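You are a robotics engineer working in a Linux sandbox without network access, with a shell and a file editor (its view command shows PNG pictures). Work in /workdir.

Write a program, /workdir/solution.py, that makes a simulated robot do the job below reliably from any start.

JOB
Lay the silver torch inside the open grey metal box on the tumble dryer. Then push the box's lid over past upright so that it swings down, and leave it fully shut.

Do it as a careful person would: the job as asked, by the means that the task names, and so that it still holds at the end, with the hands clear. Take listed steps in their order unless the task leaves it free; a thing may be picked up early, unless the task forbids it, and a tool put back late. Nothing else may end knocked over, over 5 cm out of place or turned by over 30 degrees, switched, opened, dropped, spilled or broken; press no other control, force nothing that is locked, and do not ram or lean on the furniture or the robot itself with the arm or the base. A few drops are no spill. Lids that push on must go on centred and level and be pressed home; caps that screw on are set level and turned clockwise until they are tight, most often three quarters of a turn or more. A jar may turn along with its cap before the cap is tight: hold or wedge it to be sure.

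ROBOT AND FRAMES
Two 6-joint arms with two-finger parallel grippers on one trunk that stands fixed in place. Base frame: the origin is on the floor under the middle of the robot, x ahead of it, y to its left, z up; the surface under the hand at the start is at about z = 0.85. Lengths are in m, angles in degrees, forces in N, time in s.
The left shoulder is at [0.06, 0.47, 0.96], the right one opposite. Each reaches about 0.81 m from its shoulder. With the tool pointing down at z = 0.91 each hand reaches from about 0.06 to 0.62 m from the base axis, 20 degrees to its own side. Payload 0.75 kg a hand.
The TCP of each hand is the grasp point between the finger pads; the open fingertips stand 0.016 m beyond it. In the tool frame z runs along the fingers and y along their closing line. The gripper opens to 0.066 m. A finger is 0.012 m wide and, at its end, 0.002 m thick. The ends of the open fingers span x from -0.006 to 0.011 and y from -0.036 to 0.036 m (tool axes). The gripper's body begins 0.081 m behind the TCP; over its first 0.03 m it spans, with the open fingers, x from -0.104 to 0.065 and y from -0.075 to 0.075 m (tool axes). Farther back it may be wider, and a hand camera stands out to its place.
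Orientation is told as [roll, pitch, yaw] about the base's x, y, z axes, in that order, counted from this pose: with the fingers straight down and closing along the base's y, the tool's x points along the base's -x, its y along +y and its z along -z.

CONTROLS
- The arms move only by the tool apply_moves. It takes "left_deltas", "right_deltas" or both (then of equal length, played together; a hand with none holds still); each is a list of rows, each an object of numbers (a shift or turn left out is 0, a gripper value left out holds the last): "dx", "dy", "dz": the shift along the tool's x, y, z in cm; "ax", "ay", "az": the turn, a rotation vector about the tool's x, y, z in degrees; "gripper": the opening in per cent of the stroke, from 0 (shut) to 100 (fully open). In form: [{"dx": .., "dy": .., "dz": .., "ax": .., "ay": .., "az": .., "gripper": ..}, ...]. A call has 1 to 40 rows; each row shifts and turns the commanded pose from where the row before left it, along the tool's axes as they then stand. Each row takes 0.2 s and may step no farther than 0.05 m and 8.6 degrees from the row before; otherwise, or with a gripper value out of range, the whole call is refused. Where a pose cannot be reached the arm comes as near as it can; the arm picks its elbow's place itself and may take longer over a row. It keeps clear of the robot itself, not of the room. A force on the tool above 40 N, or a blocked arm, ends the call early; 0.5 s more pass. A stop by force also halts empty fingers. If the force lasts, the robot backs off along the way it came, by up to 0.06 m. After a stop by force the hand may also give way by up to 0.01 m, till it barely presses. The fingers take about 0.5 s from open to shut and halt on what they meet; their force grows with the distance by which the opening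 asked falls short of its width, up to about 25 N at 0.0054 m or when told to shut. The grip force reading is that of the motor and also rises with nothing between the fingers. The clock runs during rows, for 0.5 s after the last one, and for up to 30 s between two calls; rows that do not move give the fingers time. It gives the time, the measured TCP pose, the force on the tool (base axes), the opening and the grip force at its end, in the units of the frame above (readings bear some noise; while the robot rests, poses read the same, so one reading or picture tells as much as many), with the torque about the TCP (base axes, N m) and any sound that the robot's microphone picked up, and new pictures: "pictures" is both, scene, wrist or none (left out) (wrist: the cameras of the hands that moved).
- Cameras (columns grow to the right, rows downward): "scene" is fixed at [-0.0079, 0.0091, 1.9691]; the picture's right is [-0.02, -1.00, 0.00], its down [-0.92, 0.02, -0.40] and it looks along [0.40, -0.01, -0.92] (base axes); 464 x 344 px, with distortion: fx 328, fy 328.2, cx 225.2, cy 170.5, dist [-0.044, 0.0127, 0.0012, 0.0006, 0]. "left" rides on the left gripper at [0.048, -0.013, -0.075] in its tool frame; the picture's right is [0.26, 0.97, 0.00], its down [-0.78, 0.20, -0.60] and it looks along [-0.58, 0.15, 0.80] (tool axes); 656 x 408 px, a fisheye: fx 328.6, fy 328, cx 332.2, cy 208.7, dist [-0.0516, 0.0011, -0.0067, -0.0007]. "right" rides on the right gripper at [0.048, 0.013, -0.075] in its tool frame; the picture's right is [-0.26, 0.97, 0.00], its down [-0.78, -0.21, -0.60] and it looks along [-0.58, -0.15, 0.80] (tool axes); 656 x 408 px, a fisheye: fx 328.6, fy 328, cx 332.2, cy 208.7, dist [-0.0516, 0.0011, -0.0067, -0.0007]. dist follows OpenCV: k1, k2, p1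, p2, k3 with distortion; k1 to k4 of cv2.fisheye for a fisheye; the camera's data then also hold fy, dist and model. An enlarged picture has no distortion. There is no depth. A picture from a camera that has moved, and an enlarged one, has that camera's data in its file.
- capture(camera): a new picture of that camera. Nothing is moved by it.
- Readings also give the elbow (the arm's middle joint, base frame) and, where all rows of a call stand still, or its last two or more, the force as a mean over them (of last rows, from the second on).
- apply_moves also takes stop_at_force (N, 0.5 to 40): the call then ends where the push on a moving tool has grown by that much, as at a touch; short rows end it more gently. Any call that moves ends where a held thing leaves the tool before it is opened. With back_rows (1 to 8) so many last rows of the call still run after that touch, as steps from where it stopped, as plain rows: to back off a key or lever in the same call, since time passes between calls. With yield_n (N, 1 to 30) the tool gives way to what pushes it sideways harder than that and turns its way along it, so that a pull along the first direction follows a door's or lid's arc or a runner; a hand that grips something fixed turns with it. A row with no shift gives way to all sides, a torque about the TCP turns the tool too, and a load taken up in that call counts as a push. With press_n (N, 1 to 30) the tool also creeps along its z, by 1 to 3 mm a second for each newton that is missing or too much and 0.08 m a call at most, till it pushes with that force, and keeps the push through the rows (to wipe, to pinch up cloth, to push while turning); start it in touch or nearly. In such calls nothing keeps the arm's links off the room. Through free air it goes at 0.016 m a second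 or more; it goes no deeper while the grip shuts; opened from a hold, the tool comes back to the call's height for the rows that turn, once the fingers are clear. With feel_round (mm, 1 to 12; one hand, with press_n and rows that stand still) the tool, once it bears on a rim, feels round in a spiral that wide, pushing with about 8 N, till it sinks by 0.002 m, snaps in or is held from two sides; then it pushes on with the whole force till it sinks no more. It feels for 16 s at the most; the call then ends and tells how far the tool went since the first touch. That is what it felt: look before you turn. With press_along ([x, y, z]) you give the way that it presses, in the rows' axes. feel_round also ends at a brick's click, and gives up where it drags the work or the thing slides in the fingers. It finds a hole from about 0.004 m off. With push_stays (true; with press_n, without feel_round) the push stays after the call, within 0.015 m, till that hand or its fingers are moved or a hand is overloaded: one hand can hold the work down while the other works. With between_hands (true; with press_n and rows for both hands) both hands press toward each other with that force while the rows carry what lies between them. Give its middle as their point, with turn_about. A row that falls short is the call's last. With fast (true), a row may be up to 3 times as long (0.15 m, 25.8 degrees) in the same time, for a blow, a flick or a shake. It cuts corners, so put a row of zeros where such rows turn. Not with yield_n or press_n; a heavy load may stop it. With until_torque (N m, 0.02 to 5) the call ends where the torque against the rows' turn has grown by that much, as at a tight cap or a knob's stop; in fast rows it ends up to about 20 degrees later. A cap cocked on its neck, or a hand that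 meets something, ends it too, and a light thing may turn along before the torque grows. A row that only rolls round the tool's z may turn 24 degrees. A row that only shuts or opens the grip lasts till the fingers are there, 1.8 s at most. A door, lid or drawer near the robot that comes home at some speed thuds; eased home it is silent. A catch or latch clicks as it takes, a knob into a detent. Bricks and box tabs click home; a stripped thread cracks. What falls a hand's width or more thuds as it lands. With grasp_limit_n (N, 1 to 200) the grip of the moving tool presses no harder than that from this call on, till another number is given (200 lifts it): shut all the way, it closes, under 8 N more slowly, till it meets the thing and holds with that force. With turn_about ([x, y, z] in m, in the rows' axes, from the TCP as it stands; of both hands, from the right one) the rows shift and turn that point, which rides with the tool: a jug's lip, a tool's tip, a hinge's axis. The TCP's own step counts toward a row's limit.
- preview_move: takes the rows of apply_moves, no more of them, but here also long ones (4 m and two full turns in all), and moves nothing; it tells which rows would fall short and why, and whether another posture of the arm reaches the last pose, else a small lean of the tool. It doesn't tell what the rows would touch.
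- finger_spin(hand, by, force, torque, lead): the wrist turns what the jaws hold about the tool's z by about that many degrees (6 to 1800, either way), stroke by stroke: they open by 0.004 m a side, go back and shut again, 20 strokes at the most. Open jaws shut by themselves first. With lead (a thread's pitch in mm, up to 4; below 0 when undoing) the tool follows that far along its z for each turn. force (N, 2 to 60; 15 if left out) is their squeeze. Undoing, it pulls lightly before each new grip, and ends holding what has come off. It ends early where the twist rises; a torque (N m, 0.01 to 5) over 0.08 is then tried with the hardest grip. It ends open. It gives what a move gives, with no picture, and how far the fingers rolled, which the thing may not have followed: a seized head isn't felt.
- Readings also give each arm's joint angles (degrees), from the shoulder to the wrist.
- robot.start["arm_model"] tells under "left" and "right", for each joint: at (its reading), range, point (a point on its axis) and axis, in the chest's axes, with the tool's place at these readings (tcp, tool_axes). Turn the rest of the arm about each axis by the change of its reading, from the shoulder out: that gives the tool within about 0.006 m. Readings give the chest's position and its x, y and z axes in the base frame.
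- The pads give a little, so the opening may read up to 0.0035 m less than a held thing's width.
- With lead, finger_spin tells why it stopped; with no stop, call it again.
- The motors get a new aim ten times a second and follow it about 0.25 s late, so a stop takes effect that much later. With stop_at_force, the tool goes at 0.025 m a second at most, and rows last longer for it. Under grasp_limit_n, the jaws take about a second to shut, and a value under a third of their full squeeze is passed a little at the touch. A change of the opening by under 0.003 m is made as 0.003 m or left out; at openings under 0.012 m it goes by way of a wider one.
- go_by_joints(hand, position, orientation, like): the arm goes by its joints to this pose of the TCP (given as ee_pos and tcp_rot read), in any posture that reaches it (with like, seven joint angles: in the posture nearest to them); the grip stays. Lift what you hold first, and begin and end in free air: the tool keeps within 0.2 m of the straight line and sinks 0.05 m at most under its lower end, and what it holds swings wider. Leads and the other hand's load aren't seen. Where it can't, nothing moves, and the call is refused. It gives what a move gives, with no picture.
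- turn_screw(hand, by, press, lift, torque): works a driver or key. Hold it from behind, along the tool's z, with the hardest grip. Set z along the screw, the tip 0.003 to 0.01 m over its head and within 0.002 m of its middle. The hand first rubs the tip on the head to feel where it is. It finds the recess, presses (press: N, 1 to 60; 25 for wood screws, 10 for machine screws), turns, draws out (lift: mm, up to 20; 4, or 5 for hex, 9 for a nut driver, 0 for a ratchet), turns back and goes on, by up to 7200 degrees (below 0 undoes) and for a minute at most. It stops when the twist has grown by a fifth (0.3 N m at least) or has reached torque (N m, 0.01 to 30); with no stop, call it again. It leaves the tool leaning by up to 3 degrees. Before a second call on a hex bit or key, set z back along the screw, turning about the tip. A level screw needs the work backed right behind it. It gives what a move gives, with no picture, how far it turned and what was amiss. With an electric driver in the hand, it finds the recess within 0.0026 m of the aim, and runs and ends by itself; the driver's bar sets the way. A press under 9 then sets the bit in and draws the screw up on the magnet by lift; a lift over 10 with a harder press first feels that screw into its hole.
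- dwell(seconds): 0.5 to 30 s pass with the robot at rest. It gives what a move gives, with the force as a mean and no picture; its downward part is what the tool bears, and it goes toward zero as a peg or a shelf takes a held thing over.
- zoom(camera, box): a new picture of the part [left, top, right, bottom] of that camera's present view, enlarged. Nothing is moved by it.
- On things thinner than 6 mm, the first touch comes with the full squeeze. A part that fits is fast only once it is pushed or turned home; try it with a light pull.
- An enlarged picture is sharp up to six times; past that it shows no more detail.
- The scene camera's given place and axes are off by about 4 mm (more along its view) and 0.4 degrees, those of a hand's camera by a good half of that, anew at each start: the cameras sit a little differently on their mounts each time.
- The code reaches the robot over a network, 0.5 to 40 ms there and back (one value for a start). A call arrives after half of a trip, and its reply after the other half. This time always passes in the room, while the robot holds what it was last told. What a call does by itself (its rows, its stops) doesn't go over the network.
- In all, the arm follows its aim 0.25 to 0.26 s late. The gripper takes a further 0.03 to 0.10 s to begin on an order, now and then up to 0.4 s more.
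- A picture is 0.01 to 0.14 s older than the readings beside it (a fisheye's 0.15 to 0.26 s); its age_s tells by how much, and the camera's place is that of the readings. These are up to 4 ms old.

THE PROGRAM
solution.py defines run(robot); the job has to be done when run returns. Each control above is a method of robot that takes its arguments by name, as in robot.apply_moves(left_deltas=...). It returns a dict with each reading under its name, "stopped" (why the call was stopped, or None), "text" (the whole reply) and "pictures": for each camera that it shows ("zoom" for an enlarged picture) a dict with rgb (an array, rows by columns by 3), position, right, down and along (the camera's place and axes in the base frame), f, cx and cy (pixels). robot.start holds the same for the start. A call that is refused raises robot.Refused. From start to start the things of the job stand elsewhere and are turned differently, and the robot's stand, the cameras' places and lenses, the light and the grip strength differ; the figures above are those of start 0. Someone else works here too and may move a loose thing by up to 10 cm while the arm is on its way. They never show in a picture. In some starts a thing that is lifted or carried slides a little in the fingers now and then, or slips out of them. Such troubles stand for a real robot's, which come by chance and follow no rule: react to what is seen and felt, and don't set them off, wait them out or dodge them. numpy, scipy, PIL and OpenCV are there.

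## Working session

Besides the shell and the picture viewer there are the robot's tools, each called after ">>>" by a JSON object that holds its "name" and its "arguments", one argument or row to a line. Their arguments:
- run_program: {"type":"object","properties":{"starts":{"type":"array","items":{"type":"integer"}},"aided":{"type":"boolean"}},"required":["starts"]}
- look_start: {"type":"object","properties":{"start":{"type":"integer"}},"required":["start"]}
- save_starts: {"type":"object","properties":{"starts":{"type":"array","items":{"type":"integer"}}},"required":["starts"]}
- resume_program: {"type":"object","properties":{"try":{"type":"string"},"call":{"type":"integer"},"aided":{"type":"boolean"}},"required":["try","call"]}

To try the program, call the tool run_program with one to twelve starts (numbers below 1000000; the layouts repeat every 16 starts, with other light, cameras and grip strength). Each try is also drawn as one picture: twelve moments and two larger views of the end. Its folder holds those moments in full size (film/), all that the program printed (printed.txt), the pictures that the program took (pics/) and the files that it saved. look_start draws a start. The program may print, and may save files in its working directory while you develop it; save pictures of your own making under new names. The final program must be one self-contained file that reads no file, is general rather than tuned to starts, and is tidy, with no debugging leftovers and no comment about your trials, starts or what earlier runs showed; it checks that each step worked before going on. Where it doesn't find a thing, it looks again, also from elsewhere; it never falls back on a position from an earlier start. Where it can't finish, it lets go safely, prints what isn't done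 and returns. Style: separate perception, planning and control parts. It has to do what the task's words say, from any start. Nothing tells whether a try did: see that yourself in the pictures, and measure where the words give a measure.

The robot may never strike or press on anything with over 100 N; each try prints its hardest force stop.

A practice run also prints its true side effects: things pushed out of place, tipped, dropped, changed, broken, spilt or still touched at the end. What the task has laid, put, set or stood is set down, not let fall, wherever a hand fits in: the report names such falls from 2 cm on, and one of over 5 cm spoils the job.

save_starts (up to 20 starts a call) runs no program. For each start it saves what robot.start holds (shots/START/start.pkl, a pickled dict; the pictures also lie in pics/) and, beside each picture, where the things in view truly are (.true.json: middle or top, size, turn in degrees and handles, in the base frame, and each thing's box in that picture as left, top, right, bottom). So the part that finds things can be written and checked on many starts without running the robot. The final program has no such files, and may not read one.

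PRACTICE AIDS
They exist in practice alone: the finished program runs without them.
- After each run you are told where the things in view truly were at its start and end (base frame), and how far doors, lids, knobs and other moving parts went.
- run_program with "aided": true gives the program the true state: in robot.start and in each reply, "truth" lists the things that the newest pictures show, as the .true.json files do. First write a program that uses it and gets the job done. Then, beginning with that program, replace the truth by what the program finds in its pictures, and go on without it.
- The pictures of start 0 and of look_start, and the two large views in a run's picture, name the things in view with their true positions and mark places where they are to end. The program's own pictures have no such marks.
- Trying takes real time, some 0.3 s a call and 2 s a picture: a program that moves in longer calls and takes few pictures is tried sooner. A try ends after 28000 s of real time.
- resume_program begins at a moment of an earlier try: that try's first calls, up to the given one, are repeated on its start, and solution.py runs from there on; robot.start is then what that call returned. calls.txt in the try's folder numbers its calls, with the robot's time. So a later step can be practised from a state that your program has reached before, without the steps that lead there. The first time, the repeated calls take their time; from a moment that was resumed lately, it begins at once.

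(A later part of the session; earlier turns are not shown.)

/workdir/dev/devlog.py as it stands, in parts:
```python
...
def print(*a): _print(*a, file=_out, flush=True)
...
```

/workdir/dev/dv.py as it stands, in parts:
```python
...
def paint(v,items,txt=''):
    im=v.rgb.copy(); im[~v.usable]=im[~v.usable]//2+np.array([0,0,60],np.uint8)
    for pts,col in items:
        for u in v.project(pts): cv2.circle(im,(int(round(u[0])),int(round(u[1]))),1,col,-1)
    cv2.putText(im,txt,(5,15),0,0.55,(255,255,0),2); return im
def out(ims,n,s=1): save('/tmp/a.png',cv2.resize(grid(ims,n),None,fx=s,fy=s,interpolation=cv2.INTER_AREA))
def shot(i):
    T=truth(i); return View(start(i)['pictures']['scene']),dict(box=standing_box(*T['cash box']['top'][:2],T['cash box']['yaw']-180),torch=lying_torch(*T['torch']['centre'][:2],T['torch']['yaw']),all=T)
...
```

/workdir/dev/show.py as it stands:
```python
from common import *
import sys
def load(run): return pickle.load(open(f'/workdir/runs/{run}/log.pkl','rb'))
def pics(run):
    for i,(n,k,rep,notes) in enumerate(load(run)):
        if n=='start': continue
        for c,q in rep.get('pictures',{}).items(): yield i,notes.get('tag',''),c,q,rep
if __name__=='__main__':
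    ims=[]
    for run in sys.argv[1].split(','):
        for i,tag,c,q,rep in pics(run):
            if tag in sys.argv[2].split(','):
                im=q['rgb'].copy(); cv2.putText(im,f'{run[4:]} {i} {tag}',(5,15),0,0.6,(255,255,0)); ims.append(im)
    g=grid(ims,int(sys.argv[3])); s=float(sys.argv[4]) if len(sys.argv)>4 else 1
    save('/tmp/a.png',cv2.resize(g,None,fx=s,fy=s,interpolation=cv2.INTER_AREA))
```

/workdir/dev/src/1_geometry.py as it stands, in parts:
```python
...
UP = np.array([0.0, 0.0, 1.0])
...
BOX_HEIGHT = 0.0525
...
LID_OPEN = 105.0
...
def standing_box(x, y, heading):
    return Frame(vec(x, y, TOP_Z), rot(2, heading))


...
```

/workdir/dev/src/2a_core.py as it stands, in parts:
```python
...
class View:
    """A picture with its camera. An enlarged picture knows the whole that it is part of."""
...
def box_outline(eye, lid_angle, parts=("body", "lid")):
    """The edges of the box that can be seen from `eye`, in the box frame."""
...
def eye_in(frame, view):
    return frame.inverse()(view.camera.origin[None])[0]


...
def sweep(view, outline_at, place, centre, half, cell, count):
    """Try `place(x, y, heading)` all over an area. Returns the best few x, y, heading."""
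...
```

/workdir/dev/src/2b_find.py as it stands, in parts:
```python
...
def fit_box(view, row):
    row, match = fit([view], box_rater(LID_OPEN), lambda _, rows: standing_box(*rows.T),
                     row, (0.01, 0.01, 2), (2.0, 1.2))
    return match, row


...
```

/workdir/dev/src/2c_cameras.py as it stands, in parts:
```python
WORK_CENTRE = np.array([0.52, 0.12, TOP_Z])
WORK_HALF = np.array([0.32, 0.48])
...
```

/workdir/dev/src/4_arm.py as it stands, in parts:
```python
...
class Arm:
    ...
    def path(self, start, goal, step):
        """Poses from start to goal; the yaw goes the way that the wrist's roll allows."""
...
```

```bash
cd /workdir; for s in 301 302; do echo == $s; cut -c1-150 runs/010_start$s/out.txt | grep -v " box 0\.[34]"; done
```

```text
== 301
      TRUE 0 torch [0.407, 0.235, 0.872, 14.0, 0.0]
      TRUE 0 cash box [0.495, 0.041, 0.854, 180.0, 0.0]
  4 torch 0.55 [0.372 -0.309 90.7] -23.7 0.869 at [0.264 -0.316 0.869]
  5 torch 0.372 [0.342 0.090 89.8] -66.6 0.869 at [0.252 0.016 0.869]
  6 torch 1.21 [0.401 0.233 15.3] -19.9 0.869 at [0.400 0.233 0.869]
  7 plan 0.0357 [15.3 17.9 0.0] 1
 12 bias 0.439 [-5.1 -4.0 4.0 1.0 -1.5 -1.5]
      TRUE 16 torch [0.416, 0.225, 0.873, 13.0, 8.0]
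      TRUE 17 torch [0.419, 0.223, 0.873, 12.0, 13.0]
 17 by hand 7 0.771 True [-8.1 -6.3 21.3 -0.7 1.3 -1.6 3.9]
      TRUE 18 torch [0.462, 0.191, 0.869, 1.0, 72.0]
 19 by hand 7 0.0287 True [-7.6 -8.3 16.0 1.1 0.0 -1.5 4.5]
Looking again, as the hand's camera does not show the torch where it was.
 26 torch 0.824 [0.455 0.186 4.6] -26.9 0.869 at [0.468 0.228 0.869]
 27 torch 0.787 [0.476 0.196 -173.4] 34.1 0.869 at [0.368 0.212 0.869]
 28 torch 0.756 [0.455 0.192 1.2] -37.8 0.869 at [0.548 0.168 0.869]
 29 torch 0.532 [0.628 0.397 -3.8] 5.48 0.869 at [0.742 0.371 0.869]
 30 torch 0.362 [0.767 -0.189 -144.8] -24.3 0.869 at [0.815 -0.091 0.869]
 31 torch 0.649 [0.469 0.197 -171.4] 40.3 0.869 at [0.387 0.160 0.869]
 32 plan 0.0276 [-176.0 6.4 9.6] 1
 37 bias 0.431 [-3.8 -4.7 2.7 0.5 -1.5 -1.0]
 42 by hand 7 0.784 False [0.6 -6.1 -3.2 4.7 2.6 -1.9 -42.6]
 44 by hand 7 0.628 True [-7.4 -2.6 -0.2 1.1 -1.0 -3.3 -10.0]
 48 grasp [2.9 0.4 0.9] 1.4 0.058
 50 gripped [2.5 0.1 0.7] 0.0285 33
 51 by hand 6 0.781 True [-1.8 -2.5 1.6 -14.8 0.2 -1.2]
      TRUE 52 torch [0.455, 0.193, 0.87, 1.0, 70.0]
      TRUE 53 torch [0.454, 0.193, 0.947, 1.0, 69.0]
 53 FORCED DROP at row 29 of 37
      TRUE 54 torch [0.47, 0.013, 0.872, 176.0, 108.0]
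Looking again, as the torch is not between the fingers.
 61 torch 0.592 [0.549 0.117 -1.9] 123 0.9 at [0.460 0.244 0.869]
 62 torch 0.935 [0.467 0.008 171.3] 76.6 0.873 at [0.404 0.012 0.869]
 63 torch 0.903 [0.467 0.008 171.1] 77.7 0.873 at [0.467 0.008 0.873]
 64 plan 0.0153 [-7.9 23.4 -14.2] 1
 69 bias 0.463 [-6.6 -4.5 4.2 0.9 -1.3 -1.6]
 72 box 0.278 [0.493 0.041 0.230]
 74 by hand 7 0.756 False [-5.6 -4.0 -2.0 0.1 -3.9 -2.0 3.0]
 76 by hand 7 0.747 False [-5.1 -5.2 -1.1 0.9 -3.7 -2.4 1.4]
      TRUE 78 torch [0.476, 0.008, 0.872, 176.0, 107.0]
      TRUE 79 torch [0.478, 0.006, 0.872, 176.0, 107.0]
      TRUE 80 torch [0.48, 0.004, 0.872, 176.0, 107.0]
 80 grasp [-6.1 18.7 19.0] 29.7 0.058
Looking again, as the fingers did not get down beside the torch.
      TRUE 81 torch [0.475, 0.012, 0.872, 176.0, 108.0]
 87 torch 0.621 [0.563 0.116 -1.8] 124 0.903 at [0.464 0.244 0.869]
 88 torch 0.669 [0.449 0.019 -13.9] -21.4 0.873 at [0.563 0.116 0.903]
 89 torch 0.899 [0.473 0.006 171.5] 77.8 0.873 at [0.449 0.019 0.873]
 90 torch 0.573 [0.253 0.374 -178.8] 167 0.869 at [0.368 0.216 0.869]
 91 torch 0.477 [0.641 0.400 -158.2] -1.99 0.869 at [0.741 0.371 0.869]
 92 torch 0.678 [0.535 0.120 -179.4] 123 0.873 at [0.661 0.193 0.869]
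 93 torch 0.838 [0.473 0.007 172.2] 58.1 0.873 at [0.381 0.038 0.869]
 94 torch 0.382 [0.767 -0.188 -144.5] -28.3 0.869 at [0.825 -0.096 0.869]
 95 plan 0.0126 [-7.7 22.6 -13.6] 1
100 bias 0.474 [-6.2 -3.8 4.6 1.0 -1.3 -1.9]
103 box 0.279 [0.493 0.041 0.139]
105 by hand 7 0.76 False [-3.8 -5.7 -3.7 0.1 -4.4 -1.7 2.8]
107 by hand 7 0.753 False [-4.7 -4.5 -1.1 -0.0 -3.7 -1.8 4.3]
      TRUE 109 torch [0.481, 0.006, 0.872, 176.0, 107.0]
      TRUE 111 torch [0.484, 0.002, 0.873, 176.0, 104.0]
111 grasp [-7.1 16.2 19.9] 28.3 0.058
Looking again, as the fingers did not get down beside the torch.
      TRUE 112 torch [0.48, 0.01, 0.872, 175.0, 108.0]
118 torch 0.554 [0.484 0.121 -1.3] -116 0.873 at [0.460 0.244 0.869]
119 torch 0.876 [0.476 0.005 171.4] 77.2 0.873 at [0.416 0.008 0.869]
120 torch 0.902 [0.477 0.005 171.2] 79.2 0.873 at [0.476 0.005 0.873]
121 plan 0.0115 [-8.0 23.4 -13.7] 1
126 bias 0.471 [-6.5 -4.3 4.7 0.9 -1.2 -1.8]
129 box 0.277 [0.493 0.041 0.233]
131 by hand 7 0.773 False [-5.3 -4.6 -3.7 -0.2 -4.8 -1.2 -0.2]
133 by hand 7 0.767 False [-5.2 -5.2 -1.8 0.5 -4.1 -1.7 -1.2]
      TRUE 135 torch [0.484, 0.006, 0.873, 176.0, 106.0]
      TRUE 136 torch [0.486, 0.003, 0.873, 176.0, 102.0]
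      TRUE 137 torch [0.486, 0.005, 0.875, 175.0, 64.0]
137 grasp [-10.3 11.5 13.6] 24.5 0.058
Looking again, as the fingers did not get down beside the torch.
      TRUE 138 torch [0.489, 0.021, 0.876, 166.0, 36.0]
      TRUE 138 cash box [0.495, 0.042, 0.854, -180.0, 0.0]
144 torch 0.526 [0.484 0.113 0.087] -94.4 0.873 at [0.460 0.244 0.869]
145 torch 1.03 [0.486 0.020 162.5] 12.1 0.873 at [0.436 0.032 0.869]
146 torch 1.08 [0.486 0.020 162.6] 13.7 0.873 at [0.486 0.020 0.873]
147 plan 0.0279 [-16.8 27.0 -9.5] 1
152 bias 0.469 [-6.8 -4.8 4.9 1.0 -1.3 -1.9]
155 box 0.278 [0.493 0.041 0.250]
157 by hand 7 0.836 True [-6.7 -0.9 0.7 0.5 -3.1 -2.4 3.8]
159 by hand 7 0.829 True [-6.2 -1.3 1.1 0.9 -2.9 -3.0 3.3]
      TRUE 161 torch [0.492, 0.025, 0.876, 164.0, 36.0]
162 grasp [-9.0 20.9 1.4] 2.74 0.0578
      TRUE 163 torch [0.497, 0.035, 0.876, 158.0, 36.0]
164 gripped [-8.7 20.3 0.5] 0.0297 32.9
165 by hand 6 0.771 True [-12.7 -2.5 2.7 11.6 2.8 7.0]
      TRUE 166 torch [0.494, 0.039, 0.876, 158.0, 36.0]
      TRUE 167 torch [0.495, 0.032, 0.942, 158.0, 35.0]
   ! 168 536.0 stopped in row 5 (left hand): the held thing left the tool; the commanded pose is now the measured one [] ['_dropping_play', 'move', '<
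      TRUE 168 torch [0.484, -0.004, 0.871, 164.0, 108.0]
Looking again, as the torch is not between the fingers.
176 torch 0.586 [0.485 0.120 -1.3] -118 0.873 at [0.460 0.244 0.869]
177 torch 0.729 [0.545 -0.011 -8.0] -28.6 0.899 at [0.436 0.004 0.869]
178 torch 0.796 [0.482 -0.002 166.6] -79 0.873 at [0.545 -0.011 0.899]
179 torch 0.517 [0.253 0.374 -179.0] 168 0.869 at [0.364 0.216 0.869]
180 torch 0.49 [0.676 0.515 -176.2] -57.7 0.869 at [0.742 0.372 0.869]
181 torch 0.569 [0.481 -0.001 -15.7] 170 0.873 at [0.578 -0.039 0.869]
182 torch 0.363 [0.914 -0.196 89.8] 127 0.869 at [0.817 -0.091 0.869]
183 plan 0.00453 [-12.8 26.6 -11.2] 1
187 open lid 0.365
   ! 192 640.1 None ['heard: click'] ['_dropping_play', 'move', '<genexpr>', 'travel']
197 open lid 0.154
Not done: the torch fell into the box and could not be laid afresh
== 302
      TRUE 0 torch [0.487, 0.137, 0.872, 18.0, 0.0]
      TRUE 0 cash box [0.544, -0.014, 0.854, 179.0, 0.0]
  4 torch 1.21 [0.490 0.132 18.3] -3.84 0.869 at [0.492 0.131 0.869]
  5 plan 0.0162 [17.5 25.2 -13.7] 1
 10 bias 0.425 [4.1 -0.8 3.0 -3.1 3.4 0.9]
 15 by hand 7 0.841 True [5.7 -0.7 1.5 -1.9 4.9 2.0 -11.6]
      TRUE 16 torch [0.514, 0.208, 0.872, 22.0, 0.0]
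 17 by hand 7 0.0463 True [-1.7 -6.4 4.5 1.1 1.7 2.1 -11.2]
Looking again, as the hand's camera does not show the torch where it was.
      TRUE 18 torch [0.518, 0.219, 0.872, 22.0, 0.0]
 24 torch 1.22 [0.524 0.210 22.0] -19.2 0.869 at [0.532 0.176 0.869]
 25 plan 0.0286 [22.1 45.0 1.5] 1
 30 bias 0.424 [3.6 2.6 -1.3 -2.6 3.4 2.0]
 35 by hand 7 0.802 True [6.3 1.0 -5.2 -2.5 3.5 1.5 0.7]
 37 by hand 7 0.729 True [4.1 5.4 -6.0 -5.3 1.8 1.3 -2.6]
 39 grasp [-1.2 0.9 0.5] 0.531 0.058
 41 gripped [-0.3 1.3 0.7] 0.0289 30.3
 42 by hand 6 0.374 False [-2.6 1.4 -0.5 2.8 1.4 -0.7]
      TRUE 43 torch [0.517, 0.221, 0.872, 22.0, 1.0]
      TRUE 44 torch [0.518, 0.217, 0.944, 21.0, 2.0]
 44 FORCED DROP at row 3 of 19
      TRUE 45 torch [0.509, 0.171, 0.866, 8.0, 174.0]
Looking again, as the torch is not between the fingers.
 52 torch 0.95 [0.514 0.161 6.8] 175 0.869 at [0.612 0.164 0.869]
 53 torch 1.01 [0.513 0.161 6.4] 162 0.869 at [0.514 0.161 0.869]
 54 plan 0.0281 [6.1 44.1 -4.7] 1
 59 bias 0.41 [-0.5 1.3 -2.2 -2.3 3.1 1.9]
 64 by hand 7 0.459 False [-8.7 -5.6 -12.1 -0.7 -1.2 1.5 -1.6]
 66 by hand 7 0.438 False [1.2 -1.9 -6.6 -2.7 2.4 1.7 0.5]
 69 grasp [-78.7 58.9 2.1] 10.1 0.058
Looking again, as the torch is not between the fingers.
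 80 torch 0.962 [0.514 0.161 6.8] 174 0.869 at [0.612 0.164 0.869]
 81 torch 0.997 [0.513 0.161 6.5] 162 0.869 at [0.514 0.161 0.869]
 82 plan 0.028 [6.3 44.1 -4.9] 1
 87 bias 0.408 [0.3 1.6 -3.2 -2.5 3.2 1.9]
 92 by hand 7 0.423 False [-6.7 -6.2 -11.7 -1.0 -0.9 2.1 7.8]
 94 by hand 7 0.421 False [-6.7 -4.3 -11.4 -2.1 -0.6 2.1 7.8]
 97 grasp [-81.2 59.8 1.6] 9.59 0.058
Looking again, as the torch is not between the fingers.
108 torch 0.962 [0.514 0.161 6.6] 174 0.869 at [0.612 0.164 0.869]
109 torch 1 [0.513 0.161 6.4] 162 0.869 at [0.514 0.161 0.869]
110 plan 0.0281 [6.1 44.2 -4.8] 1
115 bias 0.407 [0.4 2.6 -3.4 -2.8 3.0 1.7]
120 by hand 7 0.432 False [-7.9 -6.5 -12.3 -0.3 -1.4 1.7 6.2]
122 by hand 7 0.415 False [-5.3 -3.1 -10.8 -2.8 -0.3 2.2 1.8]
125 grasp [-80.1 60.0 1.7] 9.66 0.0578
Looking again, as the torch is not between the fingers.
136 torch 0.952 [0.514 0.161 6.4] 172 0.869 at [0.612 0.164 0.869]
137 torch 1.01 [0.513 0.161 6.7] 164 0.869 at [0.514 0.161 0.869]
138 plan 0.028 [6.5 44.0 -4.9] 1
143 bias 0.404 [-0.1 1.5 -1.8 -2.2 3.2 1.8]
148 by hand 7 0.377 False [-9.8 -5.1 -13.1 -1.7 -1.3 2.3 -4.8]
150 by hand 7 0.364 False [-6.5 -4.6 -7.7 -2.1 0.3 2.6 6.7]
153 grasp [-81.3 60.4 0.3] 8.07 0.058
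Looking again, as the torch is not between the fingers.
164 torch 0.957 [0.514 0.161 6.6] 174 0.869 at [0.612 0.164 0.869]
165 torch 0.992 [0.513 0.161 6.4] 162 0.869 at [0.514 0.161 0.869]
166 plan 0.0281 [6.1 44.2 -4.8] 1
Stopped, as the hand could not get the torch into the box.
Not done: the torch is not laid in the box; the lid is not shut
```

```bash
cd /workdir/dev; cat calls.py; python calls.py 010_start302 64 73 | cut -c1-220; cd ..; for s in 303 308; do echo == $s; cut -c1-150 runs/010_start$s/out.txt | grep -v " box 0\.[34]"; done
```

```text
from dv import *
import sys
exec(open('src/4_arm.py').read())
L=load(sys.argv[1]); lo,hi=map(int,sys.argv[2:4])
for i,(n,k,rep,notes) in enumerate(L):
    if lo<=i<=hi and n=='apply_moves':
        s='left' if 'left_deltas' in k else 'right'; p=tool_of(rep,s)
        print(i,notes['tag'].split('<',3)[-1],len(k[s+'_deltas']),np.round(p.origin,3),np.round(tool_angles(p.axes)),'span %.3f'%norm(wrist_offset(s,p)),'F',np.round(rep[s+'_force']),'q',np.round(rep[s+'_joint angles']),'w',rep[s+'_grip_width'],'STOP' if rep['stopped'] else '')
65 <genexpr><travel 3 [0.423 0.221 0.94 ] [23. 40. -2.] span 0.405 F [-0. -2.  5.] q [ 50.  12.   0. 107. -47.  56. 100.] w 0.066 
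67 pick<move_torch 3 [0.423 0.221 0.938] [23. 39. -2.] span 0.404 F [-1.  3.  4.] q [ 50.  12.   0. 108. -46.  56. 100.] w 0.058 
68 <genexpr><travel 5 [0.426 0.222 0.891] [23. 43. -0.] span 0.393 F [-1.  0.  5.] q [ 51.  18.   0. 110. -55.  53. 110.] w 0.058 
69 <genexpr><travel 2 [0.426 0.221 0.884] [23. 43. -0.] span 0.391 F [ 0. -2.  6.] q [ 51.  19.   0. 111. -56.  52. 111.] w 0.058 
70 <genexpr><travel 2 [0.424 0.223 0.882] [23. 43.  1.] span 0.391 F [-1.  2. -3.] q [ 51.  19.   0. 111. -55.  53. 110.] w 0.058 
71 grip<pick 3 [0.424 0.224 0.883] [23. 43.  1.] span 0.392 F [ 0. -0. -2.] q [ 51.  19.   0. 111. -55.  53. 110.] w 0.0 
72 pick<move_torch 1 [0.424 0.224 0.883] [23. 43.  1.] span 0.392 F [ 0. -0. -3.] q [ 52.  19.   0. 111. -55.  53. 110.] w 0.0 
73 free_left_hand<put_torch_in_box 3 [0.424 0.224 0.883] [23. 43.  1.] span 0.392 F [-0.  2. -4.] q [ 52.  19.   0. 111. -55.  53. 110.] w 0.0461 
== 303
      TRUE 0 torch [0.48, 0.125, 0.872, 176.0, 0.0]
      TRUE 0 cash box [0.545, -0.059, 0.854, 180.0, 0.0]
  4 torch 1.24 [0.474 0.133 177.0] -20.2 0.869 at [0.473 0.133 0.869]
  5 plan 0.0154 [-3.0 44.9 0.1] 1
 10 bias 0.429 [-14.0 11.1 3.4 -0.7 0.5 -0.6]
 15 by hand 7 0.749 True [-16.1 8.4 0.4 -0.7 -0.2 0.4 2.1]
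 17 by hand 7 0.736 True [-15.4 9.8 0.3 -1.7 0.1 0.6 2.8]
 19 grasp [-0.342 0.664 0.237] 0.237 0.058
 21 gripped [0.058 0.664 -0.063] 0.0289 33
      TRUE 23 torch [0.479, 0.127, 0.872, 176.0, 1.0]
      TRUE 24 torch [0.48, 0.125, 0.95, 176.0, 2.0]
 24 FORCED DROP at row 14 of 19
      TRUE 25 torch [0.528, -0.046, 0.87, 172.0, 143.0]
Looking again, as the torch is not between the fingers.
 32 torch 0.46 [0.360 0.192 -92.7] 0.0745 0.869 at [0.452 0.132 0.869]
 33 torch 0.889 [0.523 -0.036 175.2] 177 0.873 at [0.476 -0.032 0.869]
 34 torch 0.947 [0.522 -0.036 175.1] 180 0.873 at [0.552 0.128 0.869]
 35 plan 0.000857 [-4.5 44.9 -6.0] 1
 40 bias 0.43 [-13.9 11.2 2.1 -0.9 0.2 -0.4]
 43 box 0.241 [0.539 -0.051 -0.299]
 45 by hand 7 0.416 False [-13.1 8.4 -1.8 0.2 -2.3 -0.1 9.2]
 47 by hand 7 0.409 False [-13.1 10.7 3.6 -2.4 0.6 1.7 5.8]
      TRUE 49 torch [0.533, -0.046, 0.87, 173.0, 143.0]
 49 grasp [-0.645 0.142 0.706] -5.96 0.0478
      TRUE 50 torch [0.534, -0.048, 0.87, 171.0, 145.0]
 51 gripped [1.1 -0.9 1.9] 0.0286 32.5
      TRUE 54 torch [0.532, -0.047, 0.932, 169.0, 144.0]
      TRUE 55 torch [0.546, -0.069, 0.947, 147.0, 152.0]
 57 box 0.246 [0.539 -0.051 -0.230]
 58 lay 0.0197 [-31.7 45.5 2.2]
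      TRUE 59 torch [0.546, -0.069, 0.949, 147.0, 152.0]
      TRUE 60 torch [0.546, -0.067, 0.919, 148.0, 152.0]
      TRUE 61 torch [0.547, -0.067, 0.898, 148.0, 153.0]
      TRUE 62 torch [0.546, -0.067, 0.883, 148.0, 153.0]
      TRUE 63 torch [0.547, -0.068, 0.881, 149.0, 153.0]
      TRUE 64 torch [0.546, -0.067, 0.875, 149.0, 153.0]
      TRUE 66 torch [0.547, -0.07, 0.873, 148.0, 154.0]
 68 down -18 19 0.0283
   ! 69 156.4 None ['left hand out of reach, approached as far as the arm can: row 1 (row 1: the arm is stretched; short by 0.0 m and 3.0 degrees)'] [
      TRUE 69 torch [0.552, -0.071, 0.87, 147.0, 143.0]
      TRUE 75 cash box [0.545, -0.057, 0.854, -180.0, 0.0]
 78 torch 0.534 [0.318 0.135 104.7] 23.7 0.869 at [0.448 0.132 0.869]
 79 torch 0.906 [0.548 -0.060 148.8] 159 0.873 at [0.544 -0.060 0.869]
 84 open lid 0.352
   ! 89 207.2 None ['heard: click'] ['_dropping_play', 'move', '<genexpr>', 'travel']
 94 open lid 0.145
The torch is in the box and the lid is shut.
== 308
      TRUE 0 torch [0.395, 0.092, 0.872, 60.0, 0.0]
      TRUE 0 cash box [0.495, -0.059, 0.854, 180.0, 0.0]
  4 torch 1.06 [0.393 0.087 61.0] -2.17 0.869 at [0.390 0.106 0.869]
  5 plan 0.026 [-119.1 33.8 1.8] 1
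 10 bias 0.419 [1.8 11.8 2.5 0.3 2.9 2.1]
 15 by hand 7 0.72 True [1.8 2.9 1.5 -8.2 2.4 -1.5 1.7]
 17 by hand 7 0.654 True [0.2 1.0 9.9 -5.1 -1.0 -3.1 -12.7]
 19 grasp [1.9 0.5 1.5] 1.53 0.0579
      TRUE 20 torch [0.397, 0.091, 0.872, 62.0, 0.0]
 21 gripped [2.0 0.4 1.3] 0.0288 19.6
 22 by hand 6 0.723 True [-4.8 0.2 -2.9 -24.7 -0.2 -0.8]
      TRUE 23 torch [0.394, 0.095, 0.872, 62.0, 1.0]
      TRUE 24 torch [0.394, 0.095, 0.951, 63.0, 21.0]
 24 FORCED DROP at row 5 of 22
      TRUE 25 torch [0.415, 0.074, 0.903, 88.0, 25.0]
Looking again, as the torch is not between the fingers.
   ! 27 70.4 None ['left hand out of reach, approached as far as the arm can: row 21 (row 21: the arm is stretched; short by 0.013 m and 1.0 degrees)'
 34 torch 1.11 [0.415 0.067 88.7] -17.9 0.902 at [0.440 0.072 0.869]
 35 plan 0.0257 [-90.4 57.5 2.5] 1
 40 bias 0.392 [1.5 11.4 3.4 0.4 2.9 2.4]
 45 by hand 7 0.535 True [11.3 30.1 1.0 -4.6 -0.7 -3.7 -17.4]
Looking again, as the hand's camera does not show the torch where it was.
 51 torch 1.1 [0.415 0.067 88.7] -17.8 0.902 at [0.440 0.072 0.869]
 52 plan 0.0257 [-90.4 57.5 2.4] 1
 57 bias 0.396 [1.9 12.7 2.5 -0.1 2.8 2.1]
 62 by hand 7 0.37 True [8.1 12.5 19.3 -1.7 -1.3 -2.2 -2.1]
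Looking again, as the hand's camera does not show the torch where it was.
 68 torch 1.1 [0.415 0.067 88.6] -18 0.902 at [0.440 0.072 0.869]
 69 plan 0.0257 [-90.5 57.5 2.5] 1
 74 bias 0.385 [1.5 11.3 2.4 0.5 2.9 2.6]
 79 by hand 7 0.384 True [8.4 12.8 16.2 -2.8 -1.0 -1.9 -3.4]
Looking again, as the hand's camera does not show the torch where it was.
 85 torch 1.11 [0.415 0.067 88.7] -17.8 0.902 at [0.440 0.072 0.869]
 86 plan 0.0257 [-90.4 57.5 2.4] 1
 91 bias 0.393 [1.5 11.6 2.3 0.3 2.8 2.3]
 96 by hand 7 0.434 True [18.7 21.2 17.6 -0.8 2.0 11.8 -22.3]
Looking again, as the hand's camera does not show the torch where it was.
102 torch 1.1 [0.415 0.067 88.7] -17.8 0.902 at [0.440 0.072 0.869]
103 plan 0.0257 [-90.4 57.5 2.4] 1
108 bias 0.386 [1.1 11.1 3.2 0.4 2.9 2.5]
113 by hand 7 0.481 False [18.8 6.5 20.0 -1.1 1.2 10.0 -36.6]
115 by hand 7 0.343 True [10.3 0.8 13.9 -1.7 3.3 0.2 2.4]
Looking again, as the hand's camera does not show the torch where it was.
122 torch 1.1 [0.415 0.067 88.7] -17.8 0.902 at [0.440 0.072 0.869]
123 plan 0.0257 [-90.4 57.5 2.4] 1
Stopped, as the hand could not get the torch into the box.
Not done: the torch is not laid in the box; the lid is not shut
```

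```bash
cd /workdir; for s in 304 306 309 310 311; do echo == $s; grep -A1 -E "FORCED" runs/010_start$s/out.txt | cut -c1-120; grep -E "Looking|  !|Not done|is shut" runs/010_start$s/out.txt | cut -c1-190; done; cd dev; python - <<'E'
from dv import *
L=load('010_start308'); print(L[27][2]['text'][:600])
L=load('010_start303'); print(L[69][2]['text'][:400]); print(L[25][2]['text'][:300])
E
ls /workdir/runs/010_start303; cat /workdir/runs/010_start303/printed.txt
```

```text
== 304
 56 FORCED DROP at row 7 of 24
      TRUE 57 torch [0.376, 0.117, 0.872, 9.0, 36.0]
   ! 26 66.8 stopped in row 5 (left hand): the held thing left the tool; the commanded pose is now the measured one [] ['_dropping_play', 'move', '<genexpr>', 'travel']
Looking again, as the torch is not between the fingers.
Looking again, as the torch is not between the fingers.
   ! 67 171.7 None ['left hand out of reach, approached as far as the arm can: row 21 (row 21: joint 5 at its end (1 is at the shoulder); short by 0.006 m and 0.0 degrees)'] ['_dropping_play
   ! 121 304.9 None ['heard: click'] ['_dropping_play', 'move', '<genexpr>', 'travel']
The torch is in the box and the lid is shut.
== 306
 24 FORCED DROP at row 10 of 25
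      TRUE 25 torch [0.584, 0.253, 0.872, -41.0, 36.0]
Looking again, as the torch is not between the fingers.
   ! 27 74.3 None ['left hand out of reach, approached as far as the arm can: row 26 (row 26: joint 5 at its end (1 is at the shoulder); short by 0.005 m and 0.0 degrees)'] ['_dropping_play'
   ! 89 238.8 None ['heard: click'] ['_dropping_play', 'move', '<genexpr>', 'travel']
The torch is in the box and the lid is shut.
== 309
 24 FORCED DROP at row 5 of 24
      TRUE 25 torch [0.423, 0.123, 0.867, -36.0, 108.0]
Looking again, as the torch is not between the fingers.
   ! 27 76.6 None ['left hand out of reach, approached as far as the arm can: row 31 (row 31: joint 5 at its end (1 is at the shoulder); short by 0.025 m and 1.0 degrees)'] ['_dropping_play'
   ! 89 241.1 None ['heard: click'] ['_dropping_play', 'move', '<genexpr>', 'travel']
The torch is in the box and the lid is shut.
== 310
 26 FORCED DROP at row 7 of 22
      TRUE 27 torch [0.508, 0.091, 0.866, 6.0, 143.0]
Looking again, as the torch is not between the fingers.
   ! 29 79.5 None ['left hand out of reach, approached as far as the arm can: row 25 (row 25: joint 5 at its end (1 is at the shoulder); short by 0.008 m and 1.0 degrees)'] ['_dropping_play'
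   ! 66 210.2 stopped in row 10 (left hand): the force on the tool passed its limit at 40 N (the readings are from after the stop); the commanded pose is now the measured one [] ['_dropping_
Looking again, as the torch is not between the fingers.
   ! 98 283.1 stopped in row 5 (left hand): the held thing left the tool; the commanded pose is now the measured one [] ['_dropping_play', 'move', '<genexpr>', 'travel']
Looking again, as the torch is not between the fingers.
Looking again, as the hand's camera does not show the torch where it was.
   ! 188 569.8 None ['heard: click'] ['_dropping_play', 'move', '<genexpr>', 'travel']
The torch is in the box and the lid is shut.
== 311
 26 FORCED DROP at row 4 of 21
   ! 27 62.0 None ['heard: thud'] ['_dropping_play', 'move', '<genexpr>', 'travel']
   ! 27 62.0 None ['heard: thud'] ['_dropping_play', 'move', '<genexpr>', 'travel']
Looking again, as the torch is not between the fingers.
Looking again, as the torch is not between the fingers.
   ! 84 226.2 stopped in row 2 (left hand): the force on the tool passed its limit at 49 N (the readings are from after the stop); the commanded pose is now the measured one [] ['_dropping_p
   ! 85 227.7 stopped in row 5 (left hand): the force on the tool passed its limit at 40 N (the readings are from after the stop); the commanded pose is now the measured one [] ['_dropping_p
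   ! 86 229.2 stopped in row 6 (left hand): the force on the tool passed its limit at 40 N (the readings are from after the stop); the commanded pose is now the measured one [] ['_dropping_p
   ! 87 230.7 stopped in row 5 (left hand): the force on the tool passed its limit at 40 N (the readings are from after the stop); the commanded pose is now the measured one [] ['_dropping_p
   ! 88 232.2 stopped in row 5 (left hand): the force on the tool passed its limit at 40 N (the readings are from after the stop); the commanded pose is now the measured one [] ['_dropping_p
Looking again, as the left arm was held up.
   ! 151 377.2 None ['heard: click'] ['_dropping_play', 'move', '<genexpr>', 'travel']
The torch is in the box and the lid is shut.
time: 70.4
left_ee_pos: [0.5354, 0.2377, 1.1235]
left_tcp_rot: [3.2, -12.4, -56.1]
left_force: [-18.4, 7.7, -11.2]
left_ft_torque: [-0.25, -0.24, 0.03]
left_grip_width: 0.0459
left_finger_force: 0.0
left_joint angles: [24.7, 38.4, 0.0, 19.3, 3.9, 110.0, -29.4]
left_elbow: [0.272, 0.373, 1.158]
left hand out of reach, approached as far as the arm can: row 21 (row 21: the arm is stretched; short by 0.013 m and 1.0 degrees)
right_ee_pos: [0.3003, -0.4702, 1.1576]
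right_tcp_rot: [-0.3, 0.7, -0.1]
right_force: [-0.4, 0.6, -0.4]
right_ft_torque: [0.01, 0.01, 0.0]
right_grip_width: 0.066
right_finger
time: 156.4
left_ee_pos: [0.5545, -0.0765, 0.8791]
left_tcp_rot: [1.4, -53.0, -34.6]
left_force: [-0.2, 3.0, -0.8]
left_mean force: [-0.33, 2.19, -0.26]
left_ft_torque: [-0.32, -0.07, -0.18]
left_grip_width: 0.0463
left_finger_force: 0.0
left_joint angles: [51.9, 60.4, 0.0, 40.6, -30.3, 31.2, 37.2]
left_elbow: [0.2392, 0.242, 1.0571]
left hand out of reach, approached as far as the arm can: row 1 
time: 62.0
left_ee_pos: [0.551, -0.0708, 0.9793]
left_tcp_rot: [1.8, -56.3, -35.8]
left_force: [-14.0, 18.9, 0.0]
left_ft_torque: [0.22, 0.29, 0.16]
left_grip_width: 0.0
left_finger_force: 26.1
left_joint angles: [51.8, 51.2, 0.0, 41.0, -26.3, 35.9, 30.9]
left_elbow: [0.228, 0.2573, 1.1018]
right_ee
calls.txt
film
film.png
log.pkl
out.txt
pics
printed.txt
solution.py
```

```bash
cd /workdir; ls runs/009_start208; cut -c1-170 runs/009_start208/out.txt | head -50; echo; cut -c1-170 runs/009_start207/out.txt | grep -B3 -A3 "left the tool"; grep -l "left the tool" runs/*/out.txt; grep -n -B2 -A3 "FORCED" runs/010_start311/out.txt | cut -c1-150
```

```text
calls.txt
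film
film.png
log.pkl
out.txt
pics
printed.txt
solution.py
      TRUE 0 torch [0.375, 0.19, 0.872, 84.0, 0.0]
      TRUE 0 cash box [0.445, -0.059, 0.854, 180.0, 0.0]
  2 box 0.38 [0.447 -0.049 0.023]
  4 torch 0.725 1.28 [0.377 0.200 84.2]
  5 plan 0.0355 0.0275 [84.2 21.2 0.0] [-19.9 21.4 -1.0]
  9 bias 0.402 [-1.5 11.5 3.4 1.6 -2.6 -1.3]
 13 box 0.377 [0.447 -0.049 -0.056]
      TRUE 14 torch [0.404, 0.141, 0.872, 82.0, 0.0]
      TRUE 15 torch [0.406, 0.138, 0.872, 82.0, 0.0]
 15 look 0.859 [5.2 5.8 6.3 1.7 -0.4 -1.8]
      TRUE 16 torch [0.412, 0.128, 0.872, 81.0, 0.0]
 17 look 0.0205 [5.2 6.0 6.2 1.6 -0.5 -1.8]
Looking again, as the hand's camera does not show the torch where it was.
 22 box 0.38 [0.447 -0.049 0.059]
 24 torch 0.68 1.17 [0.414 0.137 81.8]
 25 plan 0.0355 0.0274 [81.8 20.9 0.0] [-19.6 21.2 -1.6]
 29 bias 0.396 [-1.7 12.1 3.7 1.5 -2.3 -1.3]
 33 box 0.35 [0.447 -0.049 0.039]
 35 look 0.774 [4.4 5.7 7.1 1.5 -0.3 -0.9]
 37 look 0.764 [3.2 7.1 2.5 3.0 -0.9 -1.5]
 39 grasp [-1.9 2.2 -0.2] -19.9 0.058
 42 in hand 0.708 [-1.1 -0.3 -0.5 -0.3 1.5 -0.0]
      TRUE 43 torch [0.41, 0.126, 0.954, 81.0, 1.0]
   ! 44 102.0 stopped in row 18 (left hand): the held thing left the tool; the commanded pose is now the measured one [] ['move', '<genexpr>', 'travel', 'lay']
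      TRUE 44 torch [0.41, -0.025, 0.876, 1.0, 0.0]
      TRUE 44 cash box [0.445, -0.059, 0.854, -180.0, 0.0]
Looking again, as the torch is not between the fingers.
 49 box 0.376 [0.446 -0.049 0.114]
 51 torch 0.588 0.92 [0.410 -0.015 1.5]
 56 open lid 0.381
 58 box 0.38 [0.446 -0.049 0.106]
   ! 61 137.8 None ['heard: click'] ['move', '<genexpr>', 'travel', 'push_lid']
      TRUE 61 cash box [0.445, -0.059, 0.854, 180.0, 0.0]
 66 open lid 0.12
The torch is in the box and the lid is shut.

 17 look 0.717 [6.8 -3.6 2.5 -1.3 0.4 -0.5]
 19 grasp [-1.3 3.2 -0.6] -0.567 0.0579
      TRUE 20 torch [0.48, 0.129, 0.872, 178.0, 0.0]
   ! 23 45.6 stopped in row 9 (left hand): the held thing left the tool; the commanded pose is now the measured one [] ['move', '<genexpr>', 'travel', 'rise']
      TRUE 23 torch [0.498, 0.116, 0.871, 174.0, 36.0]
Looking again, as the torch is not between the fingers.
 29 box 0.33 [0.557 -0.062 -0.222]
runs/009_start207/out.txt
runs/009_start208/out.txt
runs/010_start301/out.txt
runs/010_start304/out.txt
runs/010_start310/out.txt
14-      TRUE 25 torch [0.366, 0.285, 0.873, -162.0, 3.0]
15-      TRUE 26 torch [0.369, 0.283, 0.969, -160.0, 3.0]
16: 26 FORCED DROP at row 4 of 21
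17-   ! 27 62.0 None ['heard: thud'] ['_dropping_play', 'move', '<genexpr>', 'travel']
18-      TRUE 27 torch [0.402, 0.234, 0.87, -171.0, 72.0]
19-Looking again, as the torch is not between the fingers.
```

```bash
cd /workdir; ls runs/010_start307/pics | head -8; head -12 runs/010_start307/out.txt | cut -c1-150; cd dev; cat > t30.py <<'E'
from dv import *
import json
from PIL import Image
def pic(path):
    d=json.load(open(path[:-4]+'.json')); d['rgb']=np.array(Image.open(path).convert('RGB')); return d
if __name__=='__main__':
    fs=sorted(glob.glob('/workdir/runs/010_start307/pics/*.png'))
    sc=[f for f in fs if 'scene' in f][0]; zs=[f for f in fs if 'zoom' in f][0]
    v=View(pic(sc)); z=View(pic(zs))
    g=sweep(v, lambda eye: box_outline(eye, LID_OPEN), standing_box, WORK_CENTRE + BOX_HEIGHT * UP, WORK_HALF, 0.005, 8)
    R=[fit_box(v,x) for x in g+[np.array([0.545,0.091,0])]]
    for m,r in R: print(round(m,3),np.round(r,3))
    def pts(v,r): b=standing_box(*r); return b(box_outline(eye_in(b,v),LID_OPEN).points)
    a=cv2.resize(v.rgb,None,fx=1,fy=1); 
    out([cv2.resize(v.rgb,(696,516)),cv2.resize(paint(v,[(pts(v,R[-1][1]),(0,255,0)),(pts(v,[0.293,0.047,89.6]),(255,0,0))]),(696,516))],2)
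E
python t30.py
```

```text
000_left.json
000_left.png
000_right.json
000_right.png
000_scene.json
000_scene.png
001_scene.json
001_scene.png
      TRUE 0 torch [0.531, 0.332, 0.872, 68.0, 0.0]
      TRUE 0 cash box [0.545, 0.091, 0.854, 180.0, 0.0]
  2 box 0.331 [0.293 0.047 89.6]
  4 torch 1.12 [0.534 0.327 68.3] -1.55 0.869 at [0.532 0.323 0.869]
  5 plan 0.0357 [68.3 17.9 -0.0] 1
 10 bias 0.145 [-1.1 -18.8 31.2 -2.6 -4.6 -1.7]
Looking again, as the hand's camera does not show the box where it was.
 14 box 0.327 [0.293 0.047 89.6]
 16 torch 1.15 [0.534 0.327 68.4] -5.85 0.869 at [0.527 0.346 0.869]
 17 plan 0.0357 [68.4 17.9 -0.0] 1
 22 bias 0.0906 [-4.7 -16.0 17.8 -3.2 -4.6 -2.9]
Looking again, as the hand's camera does not show the box where it was.
0.313 [ 0.547  0.086 -0.457]
0.343 [2.9200e-01 4.2000e-02 8.9979e+01]
0.318 [ 0.293  0.139 89.791]
0.318 [ 0.293  0.139 89.793]
0.313 [ 0.547  0.086 -0.553]
0.313 [ 0.547  0.086 -0.474]
0.318 [ 0.293  0.139 89.799]
0.203 [ 4.8900e-01  4.3000e-02 -8.9269e+01]
0.312 [ 0.547  0.086 -0.557]
```

View /tmp/a.png

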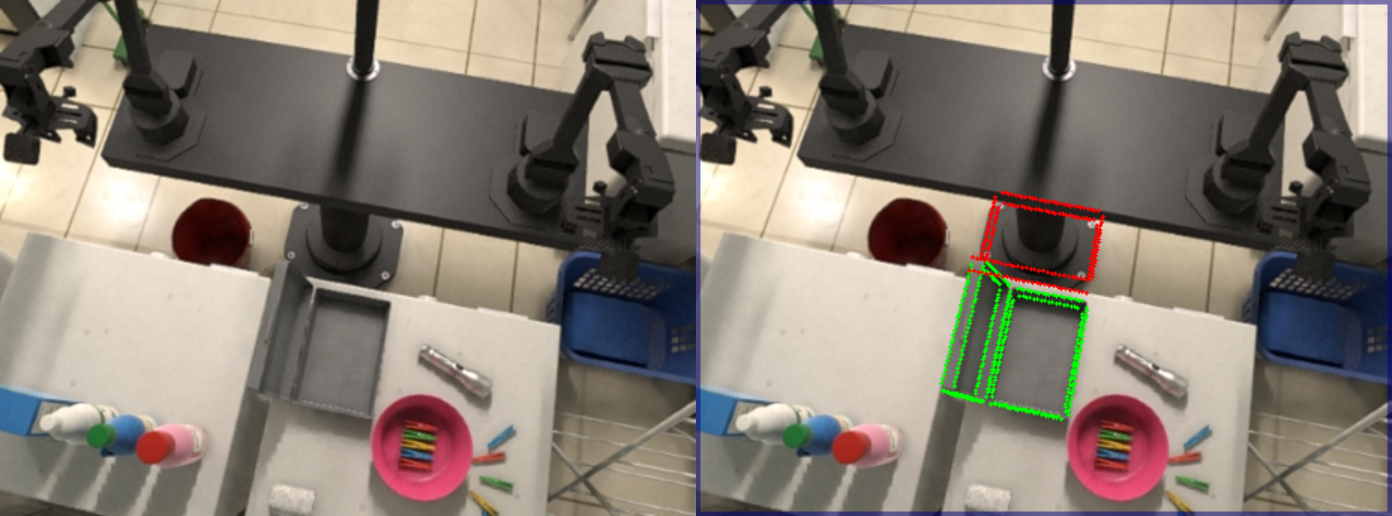

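>>> {"name": "save_starts", "arguments": {
  "starts": [307,400,401,402,403,404,405,406,407,408,409,410,411,412,413,414,415,416,417,418]
}}

```text
shots/307: start.pkl, pics/000_scene.true.json, pics/000_right.true.json, pics/000_left.true.json
shots/400: start.pkl, pics/000_scene.true.json, pics/000_right.true.json, pics/000_left.true.json
shots/401: start.pkl, pics/000_scene.true.json, pics/000_right.true.json, pics/000_left.true.json
shots/402: start.pkl, pics/000_scene.true.json, pics/000_right.true.json, pics/000_left.true.json
shots/403: start.pkl, pics/000_scene.true.json, pics/000_right.true.json, pics/000_left.true.json
shots/404: start.pkl, pics/000_scene.true.json, pics/000_right.true.json, pics/000_left.true.json
shots/405: start.pkl, pics/000_scene.true.json, pics/000_right.true.json, pics/000_left.true.json
shots/406: start.pkl, pics/000_scene.true.json, pics/000_right.true.json, pics/000_left.true.json
shots/407: start.pkl, pics/000_scene.true.json, pics/000_right.true.json, pics/000_left.true.json
shots/408: start.pkl, pics/000_scene.true.json, pics/000_right.true.json, pics/000_left.true.json
shots/409: start.pkl, pics/000_scene.true.json, pics/000_right.true.json, pics/000_left.true.json
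shots/410: start.pkl, pics/000_scene.true.json, pics/000_right.true.json, pics/000_left.true.json
shots/411: start.pkl, pics/000_scene.true.json, pics/000_right.true.json, pics/000_left.true.json
shots/412: start.pkl, pics/000_scene.true.json, pics/000_right.true.json, pics/000_left.true.json
shots/413: start.pkl, pics/000_scene.true.json, pics/000_right.true.json, pics/000_left.true.json
shots/414: start.pkl, pics/000_scene.true.json, pics/000_right.true.json, pics/000_left.true.json
shots/415: start.pkl, pics/000_scene.true.json, pics/000_right.true.json, pics/000_left.true.json
shots/416: start.pkl, pics/000_scene.true.json, pics/000_right.true.json, pics/000_left.true.json
shots/417: start.pkl, pics/000_scene.true.json, pics/000_right.true.json, pics/000_left.true.json
shots/418: start.pkl, pics/000_scene.true.json, pics/000_right.true.json, pics/000_left.true.json
```

>>> {"name": "save_starts", "arguments": {
  "starts": [419,420,421,422,423,424,425,426,427,428,429,430,431,432,433,434,435,436,437,438]
}}

```text
shots/419: start.pkl, pics/000_scene.true.json, pics/000_right.true.json, pics/000_left.true.json
shots/420: start.pkl, pics/000_scene.true.json, pics/000_right.true.json, pics/000_left.true.json
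shots/421: start.pkl, pics/000_scene.true.json, pics/000_right.true.json, pics/000_left.true.json
shots/422: start.pkl, pics/000_scene.true.json, pics/000_right.true.json, pics/000_left.true.json
shots/423: start.pkl, pics/000_scene.true.json, pics/000_right.true.json, pics/000_left.true.json
shots/424: start.pkl, pics/000_scene.true.json, pics/000_right.true.json, pics/000_left.true.json
shots/425: start.pkl, pics/000_scene.true.json, pics/000_right.true.json, pics/000_left.true.json
shots/426: start.pkl, pics/000_scene.true.json, pics/000_right.true.json, pics/000_left.true.json
shots/427: start.pkl, pics/000_scene.true.json, pics/000_right.true.json, pics/000_left.true.json
shots/428: start.pkl, pics/000_scene.true.json, pics/000_right.true.json, pics/000_left.true.json
shots/429: start.pkl, pics/000_scene.true.json, pics/000_right.true.json, pics/000_left.true.json
shots/430: start.pkl, pics/000_scene.true.json, pics/000_right.true.json, pics/000_left.true.json
shots/431: start.pkl, pics/000_scene.true.json, pics/000_right.true.json, pics/000_left.true.json
shots/432: start.pkl, pics/000_scene.true.json, pics/000_right.true.json, pics/000_left.true.json
shots/433: start.pkl, pics/000_scene.true.json, pics/000_right.true.json, pics/000_left.true.json
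shots/434: start.pkl, pics/000_scene.true.json, pics/000_right.true.json, pics/000_left.true.json
shots/435: start.pkl, pics/000_scene.true.json, pics/000_right.true.json, pics/000_left.true.json
shots/436: start.pkl, pics/000_scene.true.json, pics/000_right.true.json, pics/000_left.true.json
shots/437: start.pkl, pics/000_scene.true.json, pics/000_right.true.json, pics/000_left.true.json
shots/438: start.pkl, pics/000_scene.true.json, pics/000_right.true.json, pics/000_left.true.json
```

```bash
cd /workdir/dev; ls ../shots | wc -l; python - <<'E'
from dv import *
ids=[307]+list(range(400,439))
ims=[]
for i in ids:
    v,T=shot(i); im=cv2.resize(v.rgb,(278,206),interpolation=cv2.INTER_AREA); cv2.putText(im,str(i),(3,14),0,0.5,(255,255,0),2); ims.append(im)
out(ims,7)
E
```

```text
96
```

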